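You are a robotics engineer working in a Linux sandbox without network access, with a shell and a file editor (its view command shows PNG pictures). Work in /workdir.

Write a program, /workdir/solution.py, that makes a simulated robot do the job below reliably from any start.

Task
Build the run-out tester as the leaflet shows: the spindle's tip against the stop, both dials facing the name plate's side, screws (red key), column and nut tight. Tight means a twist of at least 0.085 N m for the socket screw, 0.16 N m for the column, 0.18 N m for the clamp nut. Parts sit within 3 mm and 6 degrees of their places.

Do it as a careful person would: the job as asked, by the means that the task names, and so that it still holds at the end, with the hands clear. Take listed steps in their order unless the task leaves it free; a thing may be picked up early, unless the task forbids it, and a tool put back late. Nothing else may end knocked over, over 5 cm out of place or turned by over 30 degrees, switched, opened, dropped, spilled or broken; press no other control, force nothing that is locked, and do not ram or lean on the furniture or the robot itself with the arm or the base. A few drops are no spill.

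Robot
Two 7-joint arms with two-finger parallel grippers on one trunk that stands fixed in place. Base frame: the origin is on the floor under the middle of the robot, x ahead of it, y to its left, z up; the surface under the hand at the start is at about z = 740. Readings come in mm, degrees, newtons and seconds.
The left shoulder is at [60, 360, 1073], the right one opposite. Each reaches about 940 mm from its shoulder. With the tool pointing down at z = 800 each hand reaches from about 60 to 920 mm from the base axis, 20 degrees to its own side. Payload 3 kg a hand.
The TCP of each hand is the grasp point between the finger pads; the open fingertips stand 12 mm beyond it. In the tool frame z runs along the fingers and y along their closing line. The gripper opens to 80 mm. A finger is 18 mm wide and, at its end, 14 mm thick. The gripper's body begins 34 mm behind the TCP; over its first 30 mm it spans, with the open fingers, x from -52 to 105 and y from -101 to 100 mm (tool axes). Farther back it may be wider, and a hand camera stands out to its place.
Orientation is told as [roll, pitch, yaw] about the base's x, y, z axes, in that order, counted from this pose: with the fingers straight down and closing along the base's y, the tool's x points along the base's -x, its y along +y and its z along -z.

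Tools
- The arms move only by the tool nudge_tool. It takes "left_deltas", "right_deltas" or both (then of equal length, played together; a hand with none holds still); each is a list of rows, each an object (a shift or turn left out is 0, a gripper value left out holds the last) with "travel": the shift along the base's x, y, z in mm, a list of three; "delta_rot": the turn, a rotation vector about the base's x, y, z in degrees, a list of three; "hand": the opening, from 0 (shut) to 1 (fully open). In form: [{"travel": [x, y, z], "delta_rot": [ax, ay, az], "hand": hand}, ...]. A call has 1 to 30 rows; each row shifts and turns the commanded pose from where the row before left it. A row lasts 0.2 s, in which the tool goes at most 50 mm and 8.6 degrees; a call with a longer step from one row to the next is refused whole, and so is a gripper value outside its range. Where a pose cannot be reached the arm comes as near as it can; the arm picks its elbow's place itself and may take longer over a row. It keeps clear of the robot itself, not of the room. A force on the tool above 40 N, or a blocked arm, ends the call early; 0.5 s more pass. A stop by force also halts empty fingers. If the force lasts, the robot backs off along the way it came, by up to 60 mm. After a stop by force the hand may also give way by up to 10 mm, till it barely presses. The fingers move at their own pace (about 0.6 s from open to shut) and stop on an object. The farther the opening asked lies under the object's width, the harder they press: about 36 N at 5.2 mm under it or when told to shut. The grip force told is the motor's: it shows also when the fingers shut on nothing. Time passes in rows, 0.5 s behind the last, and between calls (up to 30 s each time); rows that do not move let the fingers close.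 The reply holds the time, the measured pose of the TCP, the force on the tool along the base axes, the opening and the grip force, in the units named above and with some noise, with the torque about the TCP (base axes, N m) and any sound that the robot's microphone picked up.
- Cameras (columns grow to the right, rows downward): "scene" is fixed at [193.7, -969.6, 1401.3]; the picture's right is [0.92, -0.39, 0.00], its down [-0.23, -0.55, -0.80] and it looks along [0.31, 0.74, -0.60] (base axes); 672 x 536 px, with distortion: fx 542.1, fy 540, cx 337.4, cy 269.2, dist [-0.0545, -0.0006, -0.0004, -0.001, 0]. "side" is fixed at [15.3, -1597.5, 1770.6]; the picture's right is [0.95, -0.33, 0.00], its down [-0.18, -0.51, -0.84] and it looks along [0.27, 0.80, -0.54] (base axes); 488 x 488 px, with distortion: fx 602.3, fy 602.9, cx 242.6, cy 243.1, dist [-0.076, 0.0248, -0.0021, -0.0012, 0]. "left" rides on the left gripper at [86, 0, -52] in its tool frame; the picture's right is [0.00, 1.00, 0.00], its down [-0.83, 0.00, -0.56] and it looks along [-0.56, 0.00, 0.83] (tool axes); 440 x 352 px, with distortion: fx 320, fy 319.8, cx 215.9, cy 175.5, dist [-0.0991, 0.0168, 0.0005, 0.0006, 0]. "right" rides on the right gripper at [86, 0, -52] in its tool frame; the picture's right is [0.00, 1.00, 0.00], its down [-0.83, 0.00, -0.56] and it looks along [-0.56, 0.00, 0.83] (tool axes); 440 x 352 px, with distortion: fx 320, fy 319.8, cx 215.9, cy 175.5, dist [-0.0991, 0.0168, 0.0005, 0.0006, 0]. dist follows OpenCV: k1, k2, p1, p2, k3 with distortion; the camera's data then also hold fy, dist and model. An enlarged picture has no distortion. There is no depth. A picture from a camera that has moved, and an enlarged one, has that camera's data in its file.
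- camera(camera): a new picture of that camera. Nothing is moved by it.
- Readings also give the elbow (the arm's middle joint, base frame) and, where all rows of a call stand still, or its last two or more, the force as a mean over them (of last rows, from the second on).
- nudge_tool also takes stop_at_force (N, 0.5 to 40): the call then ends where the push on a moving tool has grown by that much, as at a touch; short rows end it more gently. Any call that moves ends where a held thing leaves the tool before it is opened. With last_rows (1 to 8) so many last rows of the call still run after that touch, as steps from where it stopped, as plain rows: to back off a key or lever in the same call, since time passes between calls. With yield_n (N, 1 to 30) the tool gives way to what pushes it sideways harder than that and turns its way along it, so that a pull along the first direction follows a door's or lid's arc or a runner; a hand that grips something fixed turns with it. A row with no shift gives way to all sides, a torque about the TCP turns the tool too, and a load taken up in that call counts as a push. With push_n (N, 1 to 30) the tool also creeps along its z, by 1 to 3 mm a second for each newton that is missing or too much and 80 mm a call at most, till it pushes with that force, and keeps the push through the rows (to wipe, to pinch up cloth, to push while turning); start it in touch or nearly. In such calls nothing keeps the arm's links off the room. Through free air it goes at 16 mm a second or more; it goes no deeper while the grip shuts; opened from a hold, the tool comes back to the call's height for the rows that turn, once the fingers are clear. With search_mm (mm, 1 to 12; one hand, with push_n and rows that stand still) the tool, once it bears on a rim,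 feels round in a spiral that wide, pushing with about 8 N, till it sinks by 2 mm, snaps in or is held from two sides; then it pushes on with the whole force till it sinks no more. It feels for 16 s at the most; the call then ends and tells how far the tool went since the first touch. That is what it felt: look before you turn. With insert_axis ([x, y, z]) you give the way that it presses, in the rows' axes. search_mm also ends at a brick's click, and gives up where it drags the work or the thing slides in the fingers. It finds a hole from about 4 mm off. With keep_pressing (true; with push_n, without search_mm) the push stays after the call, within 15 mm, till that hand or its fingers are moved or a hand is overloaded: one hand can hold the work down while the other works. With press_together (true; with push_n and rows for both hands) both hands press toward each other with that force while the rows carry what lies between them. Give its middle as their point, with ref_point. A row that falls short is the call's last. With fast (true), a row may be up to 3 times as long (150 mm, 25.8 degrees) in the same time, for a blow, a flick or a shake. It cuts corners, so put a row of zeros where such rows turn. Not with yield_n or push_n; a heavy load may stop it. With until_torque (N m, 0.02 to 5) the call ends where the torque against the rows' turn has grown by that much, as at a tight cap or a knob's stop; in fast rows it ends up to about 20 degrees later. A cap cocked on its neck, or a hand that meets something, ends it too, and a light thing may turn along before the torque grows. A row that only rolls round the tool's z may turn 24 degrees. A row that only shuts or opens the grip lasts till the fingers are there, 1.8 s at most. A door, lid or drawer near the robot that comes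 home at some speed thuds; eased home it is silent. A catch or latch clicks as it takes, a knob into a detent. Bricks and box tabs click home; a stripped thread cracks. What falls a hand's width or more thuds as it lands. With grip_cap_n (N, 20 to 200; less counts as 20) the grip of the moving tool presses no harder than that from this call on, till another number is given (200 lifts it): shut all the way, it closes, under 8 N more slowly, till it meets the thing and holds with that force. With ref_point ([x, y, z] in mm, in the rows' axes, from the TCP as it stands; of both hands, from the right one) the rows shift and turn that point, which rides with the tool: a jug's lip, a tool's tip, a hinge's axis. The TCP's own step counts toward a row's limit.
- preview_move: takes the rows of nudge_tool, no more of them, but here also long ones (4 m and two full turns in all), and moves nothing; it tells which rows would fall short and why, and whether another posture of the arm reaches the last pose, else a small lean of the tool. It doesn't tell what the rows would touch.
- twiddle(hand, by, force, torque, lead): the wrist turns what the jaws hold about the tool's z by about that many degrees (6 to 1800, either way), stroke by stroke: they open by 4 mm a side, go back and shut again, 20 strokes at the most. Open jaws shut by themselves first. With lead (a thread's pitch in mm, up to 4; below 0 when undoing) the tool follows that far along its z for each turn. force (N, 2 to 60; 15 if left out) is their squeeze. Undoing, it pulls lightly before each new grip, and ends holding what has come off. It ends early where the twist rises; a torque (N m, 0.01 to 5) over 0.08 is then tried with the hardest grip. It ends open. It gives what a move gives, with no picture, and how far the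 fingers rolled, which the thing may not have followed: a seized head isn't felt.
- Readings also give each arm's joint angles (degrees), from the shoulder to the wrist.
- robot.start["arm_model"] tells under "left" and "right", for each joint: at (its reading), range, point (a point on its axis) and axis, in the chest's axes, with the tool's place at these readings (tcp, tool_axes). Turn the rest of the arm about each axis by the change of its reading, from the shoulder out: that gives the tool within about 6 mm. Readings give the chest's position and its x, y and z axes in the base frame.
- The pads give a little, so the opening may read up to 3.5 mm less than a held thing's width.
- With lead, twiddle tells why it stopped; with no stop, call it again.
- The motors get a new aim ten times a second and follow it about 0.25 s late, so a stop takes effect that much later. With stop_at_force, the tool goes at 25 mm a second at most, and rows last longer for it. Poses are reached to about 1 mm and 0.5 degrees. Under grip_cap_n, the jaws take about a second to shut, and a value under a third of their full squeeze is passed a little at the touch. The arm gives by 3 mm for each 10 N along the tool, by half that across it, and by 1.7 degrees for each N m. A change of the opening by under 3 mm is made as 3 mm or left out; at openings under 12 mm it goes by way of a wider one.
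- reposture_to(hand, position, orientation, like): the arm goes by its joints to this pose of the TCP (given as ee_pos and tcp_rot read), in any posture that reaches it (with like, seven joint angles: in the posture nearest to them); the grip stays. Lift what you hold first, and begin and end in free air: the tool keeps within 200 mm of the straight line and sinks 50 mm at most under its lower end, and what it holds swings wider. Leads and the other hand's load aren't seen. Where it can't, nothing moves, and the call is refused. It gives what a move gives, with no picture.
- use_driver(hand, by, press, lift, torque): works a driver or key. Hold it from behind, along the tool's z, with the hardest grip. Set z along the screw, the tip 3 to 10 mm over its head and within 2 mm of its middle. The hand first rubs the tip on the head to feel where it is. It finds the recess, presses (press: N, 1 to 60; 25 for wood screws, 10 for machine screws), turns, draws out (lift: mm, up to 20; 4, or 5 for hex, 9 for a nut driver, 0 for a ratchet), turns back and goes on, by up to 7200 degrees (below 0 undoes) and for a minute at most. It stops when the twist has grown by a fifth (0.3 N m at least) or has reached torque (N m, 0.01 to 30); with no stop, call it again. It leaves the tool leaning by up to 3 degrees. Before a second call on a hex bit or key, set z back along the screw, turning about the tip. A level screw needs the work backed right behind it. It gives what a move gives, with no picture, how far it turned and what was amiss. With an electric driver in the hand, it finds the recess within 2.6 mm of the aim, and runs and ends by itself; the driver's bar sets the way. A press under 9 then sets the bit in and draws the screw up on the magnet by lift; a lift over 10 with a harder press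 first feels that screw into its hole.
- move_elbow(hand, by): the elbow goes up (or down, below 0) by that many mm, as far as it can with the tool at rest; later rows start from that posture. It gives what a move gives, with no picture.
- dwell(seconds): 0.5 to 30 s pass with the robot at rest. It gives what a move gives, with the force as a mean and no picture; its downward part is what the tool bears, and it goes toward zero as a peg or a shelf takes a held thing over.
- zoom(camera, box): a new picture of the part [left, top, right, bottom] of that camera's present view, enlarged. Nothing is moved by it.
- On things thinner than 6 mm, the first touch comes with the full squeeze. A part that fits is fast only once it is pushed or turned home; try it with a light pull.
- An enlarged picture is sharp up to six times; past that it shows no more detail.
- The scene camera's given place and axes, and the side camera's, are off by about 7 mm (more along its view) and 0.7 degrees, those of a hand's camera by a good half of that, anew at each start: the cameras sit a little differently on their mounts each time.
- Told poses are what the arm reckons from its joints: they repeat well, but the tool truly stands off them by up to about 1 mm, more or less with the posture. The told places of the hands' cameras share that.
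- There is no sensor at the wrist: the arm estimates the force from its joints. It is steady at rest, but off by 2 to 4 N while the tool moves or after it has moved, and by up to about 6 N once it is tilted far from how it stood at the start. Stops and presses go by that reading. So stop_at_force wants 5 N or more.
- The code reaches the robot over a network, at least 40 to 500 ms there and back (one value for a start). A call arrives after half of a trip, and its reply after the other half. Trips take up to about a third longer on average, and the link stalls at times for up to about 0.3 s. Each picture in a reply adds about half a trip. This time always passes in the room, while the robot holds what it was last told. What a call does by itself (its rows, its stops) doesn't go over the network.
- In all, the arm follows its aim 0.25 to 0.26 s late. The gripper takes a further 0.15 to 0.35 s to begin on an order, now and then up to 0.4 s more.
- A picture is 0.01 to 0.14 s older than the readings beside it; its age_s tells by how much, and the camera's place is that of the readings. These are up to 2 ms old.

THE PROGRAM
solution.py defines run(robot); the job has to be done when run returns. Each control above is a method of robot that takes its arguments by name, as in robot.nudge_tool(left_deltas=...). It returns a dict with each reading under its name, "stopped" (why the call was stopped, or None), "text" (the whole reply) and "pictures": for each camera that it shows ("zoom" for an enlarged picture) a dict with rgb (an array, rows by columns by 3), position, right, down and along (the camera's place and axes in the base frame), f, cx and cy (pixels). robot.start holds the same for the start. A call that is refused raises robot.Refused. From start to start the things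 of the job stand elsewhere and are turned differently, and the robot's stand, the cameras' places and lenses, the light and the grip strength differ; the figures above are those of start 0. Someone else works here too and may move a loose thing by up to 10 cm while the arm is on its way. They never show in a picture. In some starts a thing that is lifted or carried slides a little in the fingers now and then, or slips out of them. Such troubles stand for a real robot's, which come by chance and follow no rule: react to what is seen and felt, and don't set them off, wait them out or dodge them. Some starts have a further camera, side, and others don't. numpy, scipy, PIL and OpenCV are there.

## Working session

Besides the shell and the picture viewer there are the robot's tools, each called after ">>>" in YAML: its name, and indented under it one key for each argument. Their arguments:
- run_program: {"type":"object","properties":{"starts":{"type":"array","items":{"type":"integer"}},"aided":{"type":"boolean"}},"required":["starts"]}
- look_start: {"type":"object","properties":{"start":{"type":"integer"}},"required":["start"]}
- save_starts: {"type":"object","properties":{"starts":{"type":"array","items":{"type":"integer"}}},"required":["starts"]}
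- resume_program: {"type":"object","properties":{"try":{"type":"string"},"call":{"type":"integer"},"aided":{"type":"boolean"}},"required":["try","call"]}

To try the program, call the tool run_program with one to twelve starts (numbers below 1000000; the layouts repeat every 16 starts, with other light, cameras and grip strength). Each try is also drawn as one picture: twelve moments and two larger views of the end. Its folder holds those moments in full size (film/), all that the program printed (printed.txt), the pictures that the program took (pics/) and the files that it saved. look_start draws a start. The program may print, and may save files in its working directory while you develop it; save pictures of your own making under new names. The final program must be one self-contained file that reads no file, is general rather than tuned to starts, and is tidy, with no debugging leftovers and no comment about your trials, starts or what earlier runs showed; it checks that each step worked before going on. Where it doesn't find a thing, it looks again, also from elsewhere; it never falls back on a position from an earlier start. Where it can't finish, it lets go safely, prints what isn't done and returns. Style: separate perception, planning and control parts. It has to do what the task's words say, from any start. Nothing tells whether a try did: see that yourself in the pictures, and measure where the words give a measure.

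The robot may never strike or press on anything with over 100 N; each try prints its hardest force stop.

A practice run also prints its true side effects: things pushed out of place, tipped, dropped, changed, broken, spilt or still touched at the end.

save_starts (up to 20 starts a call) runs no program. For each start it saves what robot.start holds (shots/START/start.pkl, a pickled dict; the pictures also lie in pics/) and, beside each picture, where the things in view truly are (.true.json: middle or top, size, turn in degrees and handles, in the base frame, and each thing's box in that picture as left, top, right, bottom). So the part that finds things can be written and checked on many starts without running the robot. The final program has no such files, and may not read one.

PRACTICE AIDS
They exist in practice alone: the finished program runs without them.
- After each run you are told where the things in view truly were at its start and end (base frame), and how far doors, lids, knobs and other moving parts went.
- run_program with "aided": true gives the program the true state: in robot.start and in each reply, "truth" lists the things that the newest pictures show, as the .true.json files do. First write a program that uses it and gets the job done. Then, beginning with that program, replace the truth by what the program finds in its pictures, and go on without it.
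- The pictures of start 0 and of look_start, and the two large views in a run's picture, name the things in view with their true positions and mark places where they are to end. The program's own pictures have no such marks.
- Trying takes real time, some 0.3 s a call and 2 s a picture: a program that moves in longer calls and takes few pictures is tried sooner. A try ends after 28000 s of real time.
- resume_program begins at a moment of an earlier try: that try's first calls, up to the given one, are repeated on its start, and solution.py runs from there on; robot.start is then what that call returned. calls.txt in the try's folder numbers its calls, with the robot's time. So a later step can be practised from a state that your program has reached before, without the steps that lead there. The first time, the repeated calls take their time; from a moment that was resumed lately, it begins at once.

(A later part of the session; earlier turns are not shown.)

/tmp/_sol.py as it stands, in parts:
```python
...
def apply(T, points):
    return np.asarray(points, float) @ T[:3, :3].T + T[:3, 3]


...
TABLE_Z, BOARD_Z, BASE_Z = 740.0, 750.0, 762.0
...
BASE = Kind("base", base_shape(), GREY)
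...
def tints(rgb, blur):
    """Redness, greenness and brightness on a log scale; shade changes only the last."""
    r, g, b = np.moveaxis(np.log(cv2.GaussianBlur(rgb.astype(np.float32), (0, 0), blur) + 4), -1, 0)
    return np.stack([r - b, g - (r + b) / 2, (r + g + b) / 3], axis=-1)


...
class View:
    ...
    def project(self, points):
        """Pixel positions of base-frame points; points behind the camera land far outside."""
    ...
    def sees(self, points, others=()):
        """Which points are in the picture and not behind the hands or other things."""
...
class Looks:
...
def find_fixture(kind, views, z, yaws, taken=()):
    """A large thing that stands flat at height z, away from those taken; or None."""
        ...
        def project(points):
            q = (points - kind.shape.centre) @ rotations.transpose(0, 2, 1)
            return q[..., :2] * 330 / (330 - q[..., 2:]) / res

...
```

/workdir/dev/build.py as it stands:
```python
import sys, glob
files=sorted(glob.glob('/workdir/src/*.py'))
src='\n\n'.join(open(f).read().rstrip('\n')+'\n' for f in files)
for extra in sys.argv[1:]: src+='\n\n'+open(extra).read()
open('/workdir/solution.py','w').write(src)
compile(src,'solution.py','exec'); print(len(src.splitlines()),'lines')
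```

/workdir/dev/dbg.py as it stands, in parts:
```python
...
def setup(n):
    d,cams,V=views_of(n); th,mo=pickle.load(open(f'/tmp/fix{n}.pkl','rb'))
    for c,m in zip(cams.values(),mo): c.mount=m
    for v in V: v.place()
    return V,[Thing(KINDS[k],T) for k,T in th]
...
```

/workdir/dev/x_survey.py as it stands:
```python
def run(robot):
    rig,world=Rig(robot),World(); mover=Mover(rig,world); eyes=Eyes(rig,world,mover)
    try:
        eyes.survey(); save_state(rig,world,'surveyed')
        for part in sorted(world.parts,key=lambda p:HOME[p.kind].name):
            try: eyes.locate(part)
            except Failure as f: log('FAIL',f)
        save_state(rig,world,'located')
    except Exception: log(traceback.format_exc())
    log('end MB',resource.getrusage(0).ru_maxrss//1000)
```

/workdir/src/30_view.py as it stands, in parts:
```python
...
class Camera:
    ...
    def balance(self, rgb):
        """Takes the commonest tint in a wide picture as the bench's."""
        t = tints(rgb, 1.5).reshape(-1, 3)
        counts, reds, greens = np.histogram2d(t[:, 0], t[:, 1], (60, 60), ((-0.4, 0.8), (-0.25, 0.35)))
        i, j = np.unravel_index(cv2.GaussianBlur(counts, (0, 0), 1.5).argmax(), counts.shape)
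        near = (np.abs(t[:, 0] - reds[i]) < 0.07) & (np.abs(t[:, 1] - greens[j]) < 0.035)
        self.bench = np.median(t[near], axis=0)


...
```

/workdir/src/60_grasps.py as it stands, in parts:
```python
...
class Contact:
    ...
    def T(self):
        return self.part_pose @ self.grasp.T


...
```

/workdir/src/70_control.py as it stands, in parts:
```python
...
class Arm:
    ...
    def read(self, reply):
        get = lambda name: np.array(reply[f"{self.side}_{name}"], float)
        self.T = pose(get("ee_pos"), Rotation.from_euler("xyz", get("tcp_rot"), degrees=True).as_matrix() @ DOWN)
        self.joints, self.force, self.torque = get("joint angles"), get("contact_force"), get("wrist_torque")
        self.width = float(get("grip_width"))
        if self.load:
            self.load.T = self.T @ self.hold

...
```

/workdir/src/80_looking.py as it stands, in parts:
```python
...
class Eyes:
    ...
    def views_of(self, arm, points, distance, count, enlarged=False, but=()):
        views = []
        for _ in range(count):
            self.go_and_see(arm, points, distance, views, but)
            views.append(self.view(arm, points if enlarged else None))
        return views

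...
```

```bash
cd /workdir && cat > /tmp/d.py <<'E'
import sys; sys.path.insert(0,'dev'); from dbg import *
for n in range(16):
    V,th=setup(n); s=''
    for v,b in zip(V[:2],th[1:3]):
        t=tints(v.rgb,1.5)
        def at(P):
            P=P[v.sees(P)]; u=np.rint(v.project(P)).astype(int); return np.median(t[u[:,1],u[:,0]],axis=0).round(2)
        ring=np.array([(x,y,-10) for x in (-160,-150,150,160) for y in range(-140,141,10)],float)
        wood=np.array([(x,y,0) for x in range(-120,121,10) for y in range(-140,141,10)],float)
        s+=f' | used{v.camera.bench.round(2)} ring{at(apply(b.T,ring))} wood{at(apply(b.T,wood))}'
    print(n,s)
E
OMP_NUM_THREADS=1 python /tmp/d.py 2>&1 | cut -c1-200
```

```text
0  | used[0.38 0.09 4.51] ring[0.39 0.09 4.46] wood[0.75 0.09 4.21] | used[0.33 0.09 4.55] ring[0.33 0.09 4.59] wood[0.67 0.08 4.34]
1  | used[0.22 0.1  4.34] ring[0.22 0.11 4.31] wood[0.63 0.11 3.93] | used[0.11 0.1  4.71] ring[0.11 0.1  4.72] wood[0.46 0.1  4.29]
2  | used[0.29 0.09 4.54] ring[0.3  0.09 4.54] wood[0.68 0.09 4.21] | used[0.22 0.08 4.8 ] ring[0.22 0.08 4.76] wood[0.57 0.08 4.47]
3  | used[0.2  0.09 4.44] ring[0.2  0.09 4.43] wood[0.58 0.09 4.11] | used[0.18 0.08 4.54] ring[0.17 0.08 4.59] wood[0.53 0.07 4.3 ]
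4  | used[0.26 0.11 4.71] ring[0.27 0.11 4.72] wood[0.65 0.11 4.37] | used[0.31 0.09 4.66] ring[0.32 0.09 4.62] wood[0.68 0.09 4.38]
5  | used[0.15 0.1  4.68] ring[0.15 0.1  4.66] wood[0.53 0.1  4.32] | used[0.13 0.1  4.85] ring[0.14 0.1  4.72] wood[0.49 0.09 4.52]
6  | used[0.31 0.08 4.52] ring[0.31 0.08 4.52] wood[0.71 0.09 4.15] | used[0.32 0.08 4.52] ring[0.33 0.08 4.57] wood[0.7  0.08 4.25]
7  | used[0.28 0.08 4.72] ring[0.29 0.08 4.78] wood[0.67 0.09 4.33] | used[0.16 0.02 4.37] ring[0.34 0.08 4.76] wood[0.71 0.08 4.41]
8  | used[0.23 0.1  4.57] ring[0.23 0.1  4.53] wood[0.62 0.1  4.18] | used[0.26 0.09 4.64] ring[0.26 0.09 4.69] wood[0.62 0.09 4.35]
9  | used[0.1  0.09 4.49] ring[0.1  0.09 4.5 ] wood[0.49 0.09 4.13] | used[0.19 0.07 4.55] ring[0.2  0.07 4.42] wood[0.56 0.07 4.23]
10  | used[0.22 0.09 4.44] ring[0.22 0.09 4.5 ] wood[0.59 0.09 4.15] | used[0.19 0.09 4.51] ring[0.2  0.09 4.59] wood[0.53 0.08 4.23]
11  | used[0.16 0.1  4.49] ring[0.16 0.1  4.53] wood[0.55 0.1  4.09] | used[0.15 0.1  4.67] ring[0.16 0.1  4.46] wood[0.51 0.09 4.34]
12  | used[0.25 0.08 4.44] ring[0.25 0.07 4.45] wood[0.64 0.08 4.11] | used[0.33 0.06 4.84] ring[0.33 0.06 4.9 ] wood[0.68 0.05 4.61]
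13  | used[0.18 0.11 4.68] ring[0.18 0.11 4.72] wood[0.55 0.11 4.35] | used[0.27 0.1  4.53] ring[0.28 0.1  4.5 ] wood[0.63 0.09 4.25]
14  | used[0.26 0.12 4.52] ring[0.27 0.12 4.41] wood[0.66 0.13 4.16] | used[0.3  0.11 4.62] ring[0.31 0.11 4.51] wood[0.69 0.12 4.24]
15  | used[0.39 0.11 4.53] ring[0.39 0.11 4.48] wood[0.78 0.11 4.19] | used[0.29 0.11 4.7 ] ring[0.29 0.11 4.7 ] wood[0.65 0.1  4.49]
```

```bash
cd /workdir && python - <<'E'
p='src/30_view.py'; s=open(p).read()
old=s[s.index('        """Takes the commonest tint'):s.index('        near = (np.abs(t[:, 0] - reds[i])')]
new='''        """Finds the bench's tint in a wide picture: it is common there, and so is the boards' redder one."""
        t = tints(rgb, 1.5).reshape(-1, 3)
        counts, reds, greens = np.histogram2d(t[:, 0], t[:, 1], (80, 60), ((-0.4, 1.2), (-0.25, 0.35)))
        counts = cv2.GaussianBlur(counts, (0, 0), 1.5)
        both = counts[:-18] * np.sqrt(counts[18:])
        i, j = np.unravel_index(both.argmax(), both.shape)
'''
s=s.replace(old,new); open(p,'w').write(s)
E
cat > /tmp/d.py <<'E'
import sys; sys.path.insert(0,'dev'); from t_fix import *
for n in range(16):
    d,cams,V=views_of(n); print(n,[c.bench.round(2).tolist() for c in cams.values()][1][:1],end=' ')
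d,cams,V=views_of(7); b=find_fixture(BASE,V[9:10],BASE_Z,np.arange(0,180,3),[]); print(b.T[:2,3],b.score)
E
OMP_NUM_THREADS=1 python /tmp/d.py 2>&1 | cut -c1-600; python dev/build.py dev/debug.py dev/x_survey.py; free -m
```

```text
0 [0.33000001311302185] 1 [0.10999999940395355] 2 [0.2199999988079071] 3 [0.18000000715255737] 4 [0.3100000023841858] 5 [0.12999999523162842] 6 [0.3199999928474426] 7 [0.33000001311302185] 8 [0.25999999046325684] 9 [0.1899999976158142] 10 [0.1899999976158142] 11 [0.15000000596046448] 12 [0.33000001311302185] 13 [0.27000001072883606] 14 [0.30000001192092896] 15 [0.28999999165534973] [577.99862249  42.41423465] 1.5851478452491259
2154 lines
               total        used        free      shared  buff/cache   available
Mem:            3984         364        3461          13         377        3620
Swap:              0           0           0
```

>>> run_program:
  starts: [32,34,38,39]

```text
start 32: the program ran to its end; ended at 67 s after 58 calls; force stops 0; side effects: none; picture: runs/009_start32/film.png
truly, at the start (base frame, mm): tester base middle [395.0, -119.0, 751.0], turned 90.0 degrees; vee block middle [475.0, 267.0, 767.0], turned -101.0 degrees; vee block middle [272.0, 173.0, 767.0], turned 28.0 degrees; end stop middle [441.0, 128.0, 782.0], turned -95.0 degrees; guide rod middle [436.0, 68.0, 800.0], turned -95.0 degrees; test spindle middle [528.0, 146.0, 770.0], turned 172.0 degrees; height sleeve middle [442.0, -300.0, 775.0], turned 127.0 degrees; gauge arm middle [325.0, -364.0, 766.0], turned -179.0 degrees; thrust washer middle [258.0, -363.0, 752.0], turned 160.0 degrees; dial indicator middle [480.0, -353.0, 759.0], turned 11.0 degrees; dial indicator middle [413.0, -548.0, 759.0],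 turned -137.0 degrees; socket screw middle [375.0, 236.0, 754.0], turned 131.0 degrees; socket screw middle [382.0, 200.0, 754.0], turned 50.0 degrees; column middle [363.0, -467.0, 762.0], turned 143.0 degrees; clamp nut middle [296.0, -497.0, 760.0], turned 92.0 degrees; red tee key middle [322.0, 78.0, 806.0], turned -95.0 degrees
truly, at the end (base frame, mm): tester base middle [395.0, -119.0, 751.0], turned 90.0 degrees; vee block middle [475.0, 267.0, 767.0], turned -101.0 degrees; vee block middle [272.0, 173.0, 767.0], turned 28.0 degrees; end stop middle [441.0, 128.0, 782.0], turned -95.0 degrees; guide rod middle [436.0, 68.0, 800.0], turned -95.0 degrees; test spindle middle [528.0, 146.0, 770.0], turned 172.0 degrees; height sleeve middle [442.0, -300.0, 775.0], turned 127.0 degrees; gauge arm middle [325.0, -364.0, 766.0], turned -179.0 degrees; thrust washer middle [258.0, -363.0, 752.0], turned 160.0 degrees; dial indicator middle [480.0, -353.0, 759.0], turned 11.0 degrees; dial indicator middle [413.0, -548.0, 759.0], turned -137.0 degrees; socket screw middle [382.0, 200.0, 754.0], turned 50.0 degrees; column middle [363.0, -467.0, 762.0], turned 143.0 degrees; clamp nut middle [296.0, -497.0, 760.0], turned 92.0 degrees; red tee key middle [322.0, 78.0, 806.0], turned -95.0 degrees; vee board middle [419.0, 155.0, 770.0], turned -95.0 degrees

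start 34: the program ran to its end; ended at 79 s after 57 calls; force stops 0; side effects: none; picture: runs/009_start34/film.png
truly, at the start (base frame, mm): tester base middle [450.0, 22.0, 751.0], turned 127.0 degrees; vee block middle [593.0, 346.0, 747.0], turned 23.0 degrees; vee block middle [380.0, 380.0, 767.0], turned -25.0 degrees; end stop middle [430.0, 291.0, 782.0], turned -91.0 degrees; guide rod middle [429.0, 231.0, 800.0], turned -91.0 degrees; test spindle middle [515.0, 315.0, 770.0], turned 38.0 degrees; height sleeve middle [566.0, -176.0, 775.0], turned -130.0 degrees; gauge arm middle [322.0, -213.0, 766.0], turned 180.0 degrees; thrust washer middle [257.0, -133.0, 751.0], turned 114.0 degrees; dial indicator middle [595.0, -347.0, 758.0], turned 178.0 degrees; dial indicator middle [436.0, -400.0, 761.0], turned 46.0 degrees; socket screw middle [443.0, 431.0, 754.0], turned 105.0 degrees; socket screw middle [474.0, 384.0, 754.0], turned 72.0 degrees; column middle [487.0, -414.0, 756.0], turned -145.0 degrees; clamp nut middle [289.0, -316.0, 760.0], turned -51.0 degrees; run-out tester leaflet middle [796.0, -282.0, 873.0], turned -90.0 degrees
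truly, at the end (base frame, mm): tester base middle [450.0, 22.0, 751.0], turned 127.0 degrees; vee block middle [593.0, 346.0, 747.0], turned 23.0 degrees; vee block middle [380.0, 380.0, 767.0], turned -25.0 degrees; end stop middle [430.0, 291.0, 782.0], turned -91.0 degrees; guide rod middle [429.0, 231.0, 800.0], turned -91.0 degrees; test spindle middle [515.0, 315.0, 770.0], turned 38.0 degrees; height sleeve middle [566.0, -176.0, 775.0], turned -130.0 degrees; gauge arm middle [322.0, -213.0, 766.0], turned 180.0 degrees; thrust washer middle [257.0, -133.0, 751.0], turned 114.0 degrees; dial indicator middle [595.0, -347.0, 758.0], turned 178.0 degrees; dial indicator middle [436.0, -400.0, 761.0], turned 46.0 degrees; socket screw middle [443.0, 431.0, 754.0], turned 105.0 degrees; socket screw middle [474.0, 384.0, 754.0], turned 72.0 degrees; column middle [487.0, -414.0, 756.0], turned -145.0 degrees; clamp nut middle [289.0, -316.0, 760.0], turned -51.0 degrees; red tee key middle [314.0, 232.0, 806.0], turned -91.0 degrees

start 38: the program ran to its end; ended at 64 s after 57 calls; force stops 0; side effects: none; picture: runs/009_start38/film.png
truly, at the start (base frame, mm): tester base middle [561.0, -5.0, 751.0], turned -175.0 degrees; vee block middle [389.0, 191.0, 767.0], turned 57.0 degrees; vee block middle [539.0, 463.0, 767.0], turned 18.0 degrees; end stop middle [542.0, 299.0, 782.0], turned -83.0 degrees; guide rod middle [549.0, 239.0, 800.0], turned -83.0 degrees; test spindle middle [623.0, 334.0, 770.0], turned -174.0 degrees; height sleeve middle [483.0, -406.0, 775.0], turned -61.0 degrees; gauge arm middle [423.0, -260.0, 766.0], turned 180.0 degrees; thrust washer middle [370.0, -134.0, 744.0], turned 105.0 degrees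; dial indicator middle [686.0, -302.0, 756.0], turned 105.0 degrees; dial indicator middle [359.0, -254.0, 760.0], turned 114.0 degrees; socket screw middle [574.0, 392.0, 754.0], turned 134.0 degrees; socket screw middle [470.0, 326.0, 754.0], turned -163.0 degrees; column middle [563.0, -435.0, 761.0], turned -122.0 degrees; clamp nut middle [386.0, -385.0, 760.0], turned -22.0 degrees; gauge board middle [515.0, -313.0, 768.0], turned -89.0 degrees
truly, at the end (base frame, mm): tester base middle [561.0, -5.0, 751.0], turned -175.0 degrees; vee block middle [389.0, 191.0, 767.0], turned 57.0 degrees; vee block middle [539.0, 463.0, 767.0], turned 18.0 degrees; end stop middle [542.0, 299.0, 782.0], turned -83.0 degrees; guide rod middle [549.0, 239.0, 800.0], turned -83.0 degrees; test spindle middle [623.0, 334.0, 770.0], turned -174.0 degrees; height sleeve middle [483.0, -406.0, 775.0], turned -61.0 degrees; gauge arm middle [423.0, -260.0, 766.0], turned 180.0 degrees; thrust washer middle [370.0, -134.0, 744.0], turned 105.0 degrees; dial indicator middle [686.0, -302.0, 756.0], turned 105.0 degrees; dial indicator middle [359.0, -254.0, 760.0], turned 114.0 degrees; socket screw middle [574.0, 392.0, 754.0], turned 134.0 degrees; column middle [563.0, -435.0, 761.0], turned -122.0 degrees; clamp nut middle [386.0, -385.0, 760.0], turned -22.0 degrees; red tee key middle [435.0, 225.0, 806.0], turned -83.0 degrees; navy work t-shirt middle [792.0, 103.0, 784.0], its own corners (two of the hem, then the upper outer ends) [[698.0, 94.0, 743.0], [802.0, 121.0, 742.0], [711.0, -26.0, 752.0], [723.0, 162.0, 741.0]], the middle of its top edge [902.0, 70.0, 745.0], 12% lying open

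start 39: the program ran to its end; ended at 14 s after 14 calls; force stops 0; side effects: none; picture: runs/009_start39/film.png
truly, at the start (base frame, mm): tester base middle [579.0, 47.0, 751.0], turned -95.0 degrees; vee block middle [465.0, 305.0, 767.0], turned 2.0 degrees; vee block middle [530.0, 408.0, 767.0], turned -58.0 degrees; end stop middle [639.0, 333.0, 782.0], turned -93.0 degrees; guide rod middle [636.0, 273.0, 800.0], turned -93.0 degrees; test spindle middle [725.0, 354.0, 770.0], turned 43.0 degrees; height sleeve middle [456.0, -370.0, 775.0], turned -82.0 degrees; gauge arm middle [524.0, -193.0, 766.0], turned 178.0 degrees; thrust washer middle [657.0, -258.0, 754.0], turned 22.0 degrees; dial indicator middle [500.0, -321.0, 759.0], turned 31.0 degrees; dial indicator middle [532.0, -370.0, 759.0], turned -39.0 degrees; socket screw middle [653.0, 485.0, 754.0], turned 127.0 degrees; socket screw middle [588.0, 428.0, 754.0], turned -165.0 degrees; column middle [688.0, -348.0, 761.0], turned 155.0 degrees; clamp nut middle [591.0, -334.0, 760.0], turned 111.0 degrees; red tee key middle [521.0, 279.0, 806.0], turned -93.0 degrees
truly, at the end (base frame, mm): tester base middle [579.0, 47.0, 751.0], turned -95.0 degrees; vee block middle [465.0, 305.0, 767.0], turned 2.0 degrees; vee block middle [530.0, 408.0, 767.0], turned -58.0 degrees; end stop middle [639.0, 333.0, 782.0], turned -93.0 degrees; guide rod middle [636.0, 273.0, 800.0], turned -93.0 degrees; test spindle middle [725.0, 354.0, 770.0], turned 43.0 degrees; height sleeve middle [456.0, -370.0, 775.0], turned -82.0 degrees; gauge arm middle [524.0, -193.0, 766.0], turned 178.0 degrees; thrust washer middle [657.0, -258.0, 754.0], turned 22.0 degrees; dial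 indicator middle [500.0, -321.0, 759.0], turned 31.0 degrees; dial indicator middle [532.0, -370.0, 759.0], turned -39.0 degrees; socket screw middle [653.0, 485.0, 754.0], turned 127.0 degrees; socket screw middle [588.0, 428.0, 754.0], turned -165.0 degrees; column middle [688.0, -348.0, 761.0], turned 155.0 degrees; clamp nut middle [591.0, -334.0, 760.0], turned 111.0 degrees; red tee key middle [521.0, 279.0, 806.0], turned -93.0 degrees
```

```bash
cd /workdir && for s in 32 34 38 39; do echo == $s; cut -c1-400 runs/009_start$s/log.txt; done
```

```text
== 32
[15 t13 c4] base [391.4, -115.5, 760.5] z[0.0, 0.0, 1.0] yaw89 [('vee board', 1.63, [421.0, 157.0], 85), ('vee board', 1.21, [417.0, -412.0], 92), ('leaflet', 2.32, [678.0, -432.0], -81), ('rag', 0.0, [687.0, -28.0], 0)]
[58 t67 c7] Traceback (most recent call last):
  File "solution.py", line 2148, in run
    eyes.survey(); save_state(rig,world,'surveyed')
    ~~~~~~~~~~~^^
  File "solution.py", line 2114, in g
    try: r=f(self,*a,**k)
           ~^^^^^^^^^^^^^
  File "solution.py", line 1960, in survey
    self.find(missing, close[board], near)
                       ~~~~~^^^^^^^
KeyError: Thing(kind=Kind(name='vee board', shape=<<run_path>.Shape object at 0x7f538fd20b90>, colour=6, count=1, round=False, flip=None), T=array([[-8.81530544e-02,  9.96106936e-01, -1.04284966e-04,
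         4.20449405e+02],
       [-9.96104444e-01, -8.81530673e-02, -2.23004214e-03,
         1.55256770e+02],
       [-2.23055348e-03, -9.27063073e-05,  9.99997508e-01,
         7.49391304e+02],
       [ 0.00000000e+00,  0.00000000e+00,  0.00000000e+00,
         1.00000000e+00]]), score=0.0)

[58 t67 c7] end MB 235
== 34
[17 t18 c4] base [451.1, 22.0, 761.9] z[0.0, 0.0, 1.0] yaw127 [('vee board', 1.65, [406.0, 315.0], 89), ('vee board', 1.29, [419.0, -262.0], 90), ('leaflet', 2.14, [703.0, -275.0], -90), ('rag', 0.0, [680.0, 80.0], 0)]
[57 t79 c7] Traceback (most recent call last):
  File "solution.py", line 2148, in run
    eyes.survey(); save_state(rig,world,'surveyed')
    ~~~~~~~~~~~^^
  File "solution.py", line 2114, in g
    try: r=f(self,*a,**k)
           ~^^^^^^^^^^^^^
  File "solution.py", line 1960, in survey
    self.find(missing, close[board], near)
                       ~~~~~^^^^^^^
KeyError: Thing(kind=Kind(name='vee board', shape=<<run_path>.Shape object at 0x7f38f8becb90>, colour=6, count=1, round=False, flip=None), T=array([[-1.19634516e-02,  9.99927618e-01, -1.27883099e-03,
         4.04123279e+02],
       [-9.99921464e-01, -1.19585827e-02,  3.74948756e-03,
         3.16462185e+02],
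       [ 3.73392316e-03,  1.32358737e-03,  9.99992153e-01,
         7.49152376e+02],
       [ 0.00000000e+00,  0.00000000e+00,  0.00000000e+00,
         1.00000000e+00]]), score=0.0)

[57 t79 c7] end MB 235
== 38
[17 t15 c4] base [560.8, -9.3, 761.1] z[0.0, 0.0, 1.0] yaw-174 [('vee board', 1.39, [517.0, 319.0], 97), ('vee board', 1.33, [516.0, -315.0], 91), ('leaflet', 2.31, [710.0, -346.0], -92), ('rag', 0.0, [779.0, 76.0], 0)]
[57 t64 c7] Traceback (most recent call last):
  File "solution.py", line 2148, in run
    eyes.survey(); save_state(rig,world,'surveyed')
    ~~~~~~~~~~~^^
  File "solution.py", line 2114, in g
    try: r=f(self,*a,**k)
           ~^^^^^^^^^^^^^
  File "solution.py", line 1960, in survey
    self.find(missing, close[board], near)
                       ~~~~~^^^^^^^
KeyError: Thing(kind=Kind(name='vee board', shape=<<run_path>.Shape object at 0x7f778971cb90>, colour=6, count=1, round=False, flip=None), T=array([[ 1.22059493e-01,  9.92520940e-01,  1.91390781e-03,
         5.14512603e+02],
       [-9.92522250e-01,  1.22057197e-01,  1.27429575e-03,
         3.20179828e+02],
       [ 1.03115900e-03, -2.05513598e-03,  9.99997357e-01,
         7.49025457e+02],
       [ 0.00000000e+00,  0.00000000e+00,  0.00000000e+00,
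         1.00000000e+00]]), score=0.0)

[57 t64 c7] end MB 235
== 39
[14 t14 c4]   ! travel a pose is out of reach
[14 t14 c4]   ! find_base a pose is out of reach
[14 t14 c4]   ! survey a pose is out of reach
[14 t14 c4] Traceback (most recent call last):
  File "solution.py", line 2148, in run
    eyes.survey(); save_state(rig,world,'surveyed')
    ~~~~~~~~~~~^^
  File "solution.py", line 2114, in g
    try: r=f(self,*a,**k)
           ~^^^^^^^^^^^^^
  File "solution.py", line 1944, in survey
    self.find_base(views)
    ~~~~~~~~~~~~~~^^^^^^^
  File "solution.py", line 2114, in g
    try: r=f(self,*a,**k)
           ~^^^^^^^^^^^^^
  File "solution.py", line 1983, in find_base
    views.append(self.overview(self.arm_for(between + shift), between + shift, 480))
                 ~~~~~~~~~~~~~^^^^^^^^^^^^^^^^^^^^^^^^^^^^^^^^^^^^^^^^^^^^^^^^^^^^^
  File "solution.py", line 1930, in overview
    self.mover.travel(arm, camera_pose(np.array(point, float), distance, yaw, pitch))
    ~~~~~~~~~~~~~~~~~^^^^^^^^^^^^^^^^^^^^^^^^^^^^^^^^^^^^^^^^^^^^^^^^^^^^^^^^^^^^^^^^
  File "solution.py", line 2114, in g
    try: r=f(self,*a,**k)
           ~^^^^^^^^^^^^^
  File "solution.py", line 1800, in travel
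    raise Failure("a pose is out of reach")
<run_path>.Failure: a pose is out of reach

[14 t14 c4] end MB 245
```

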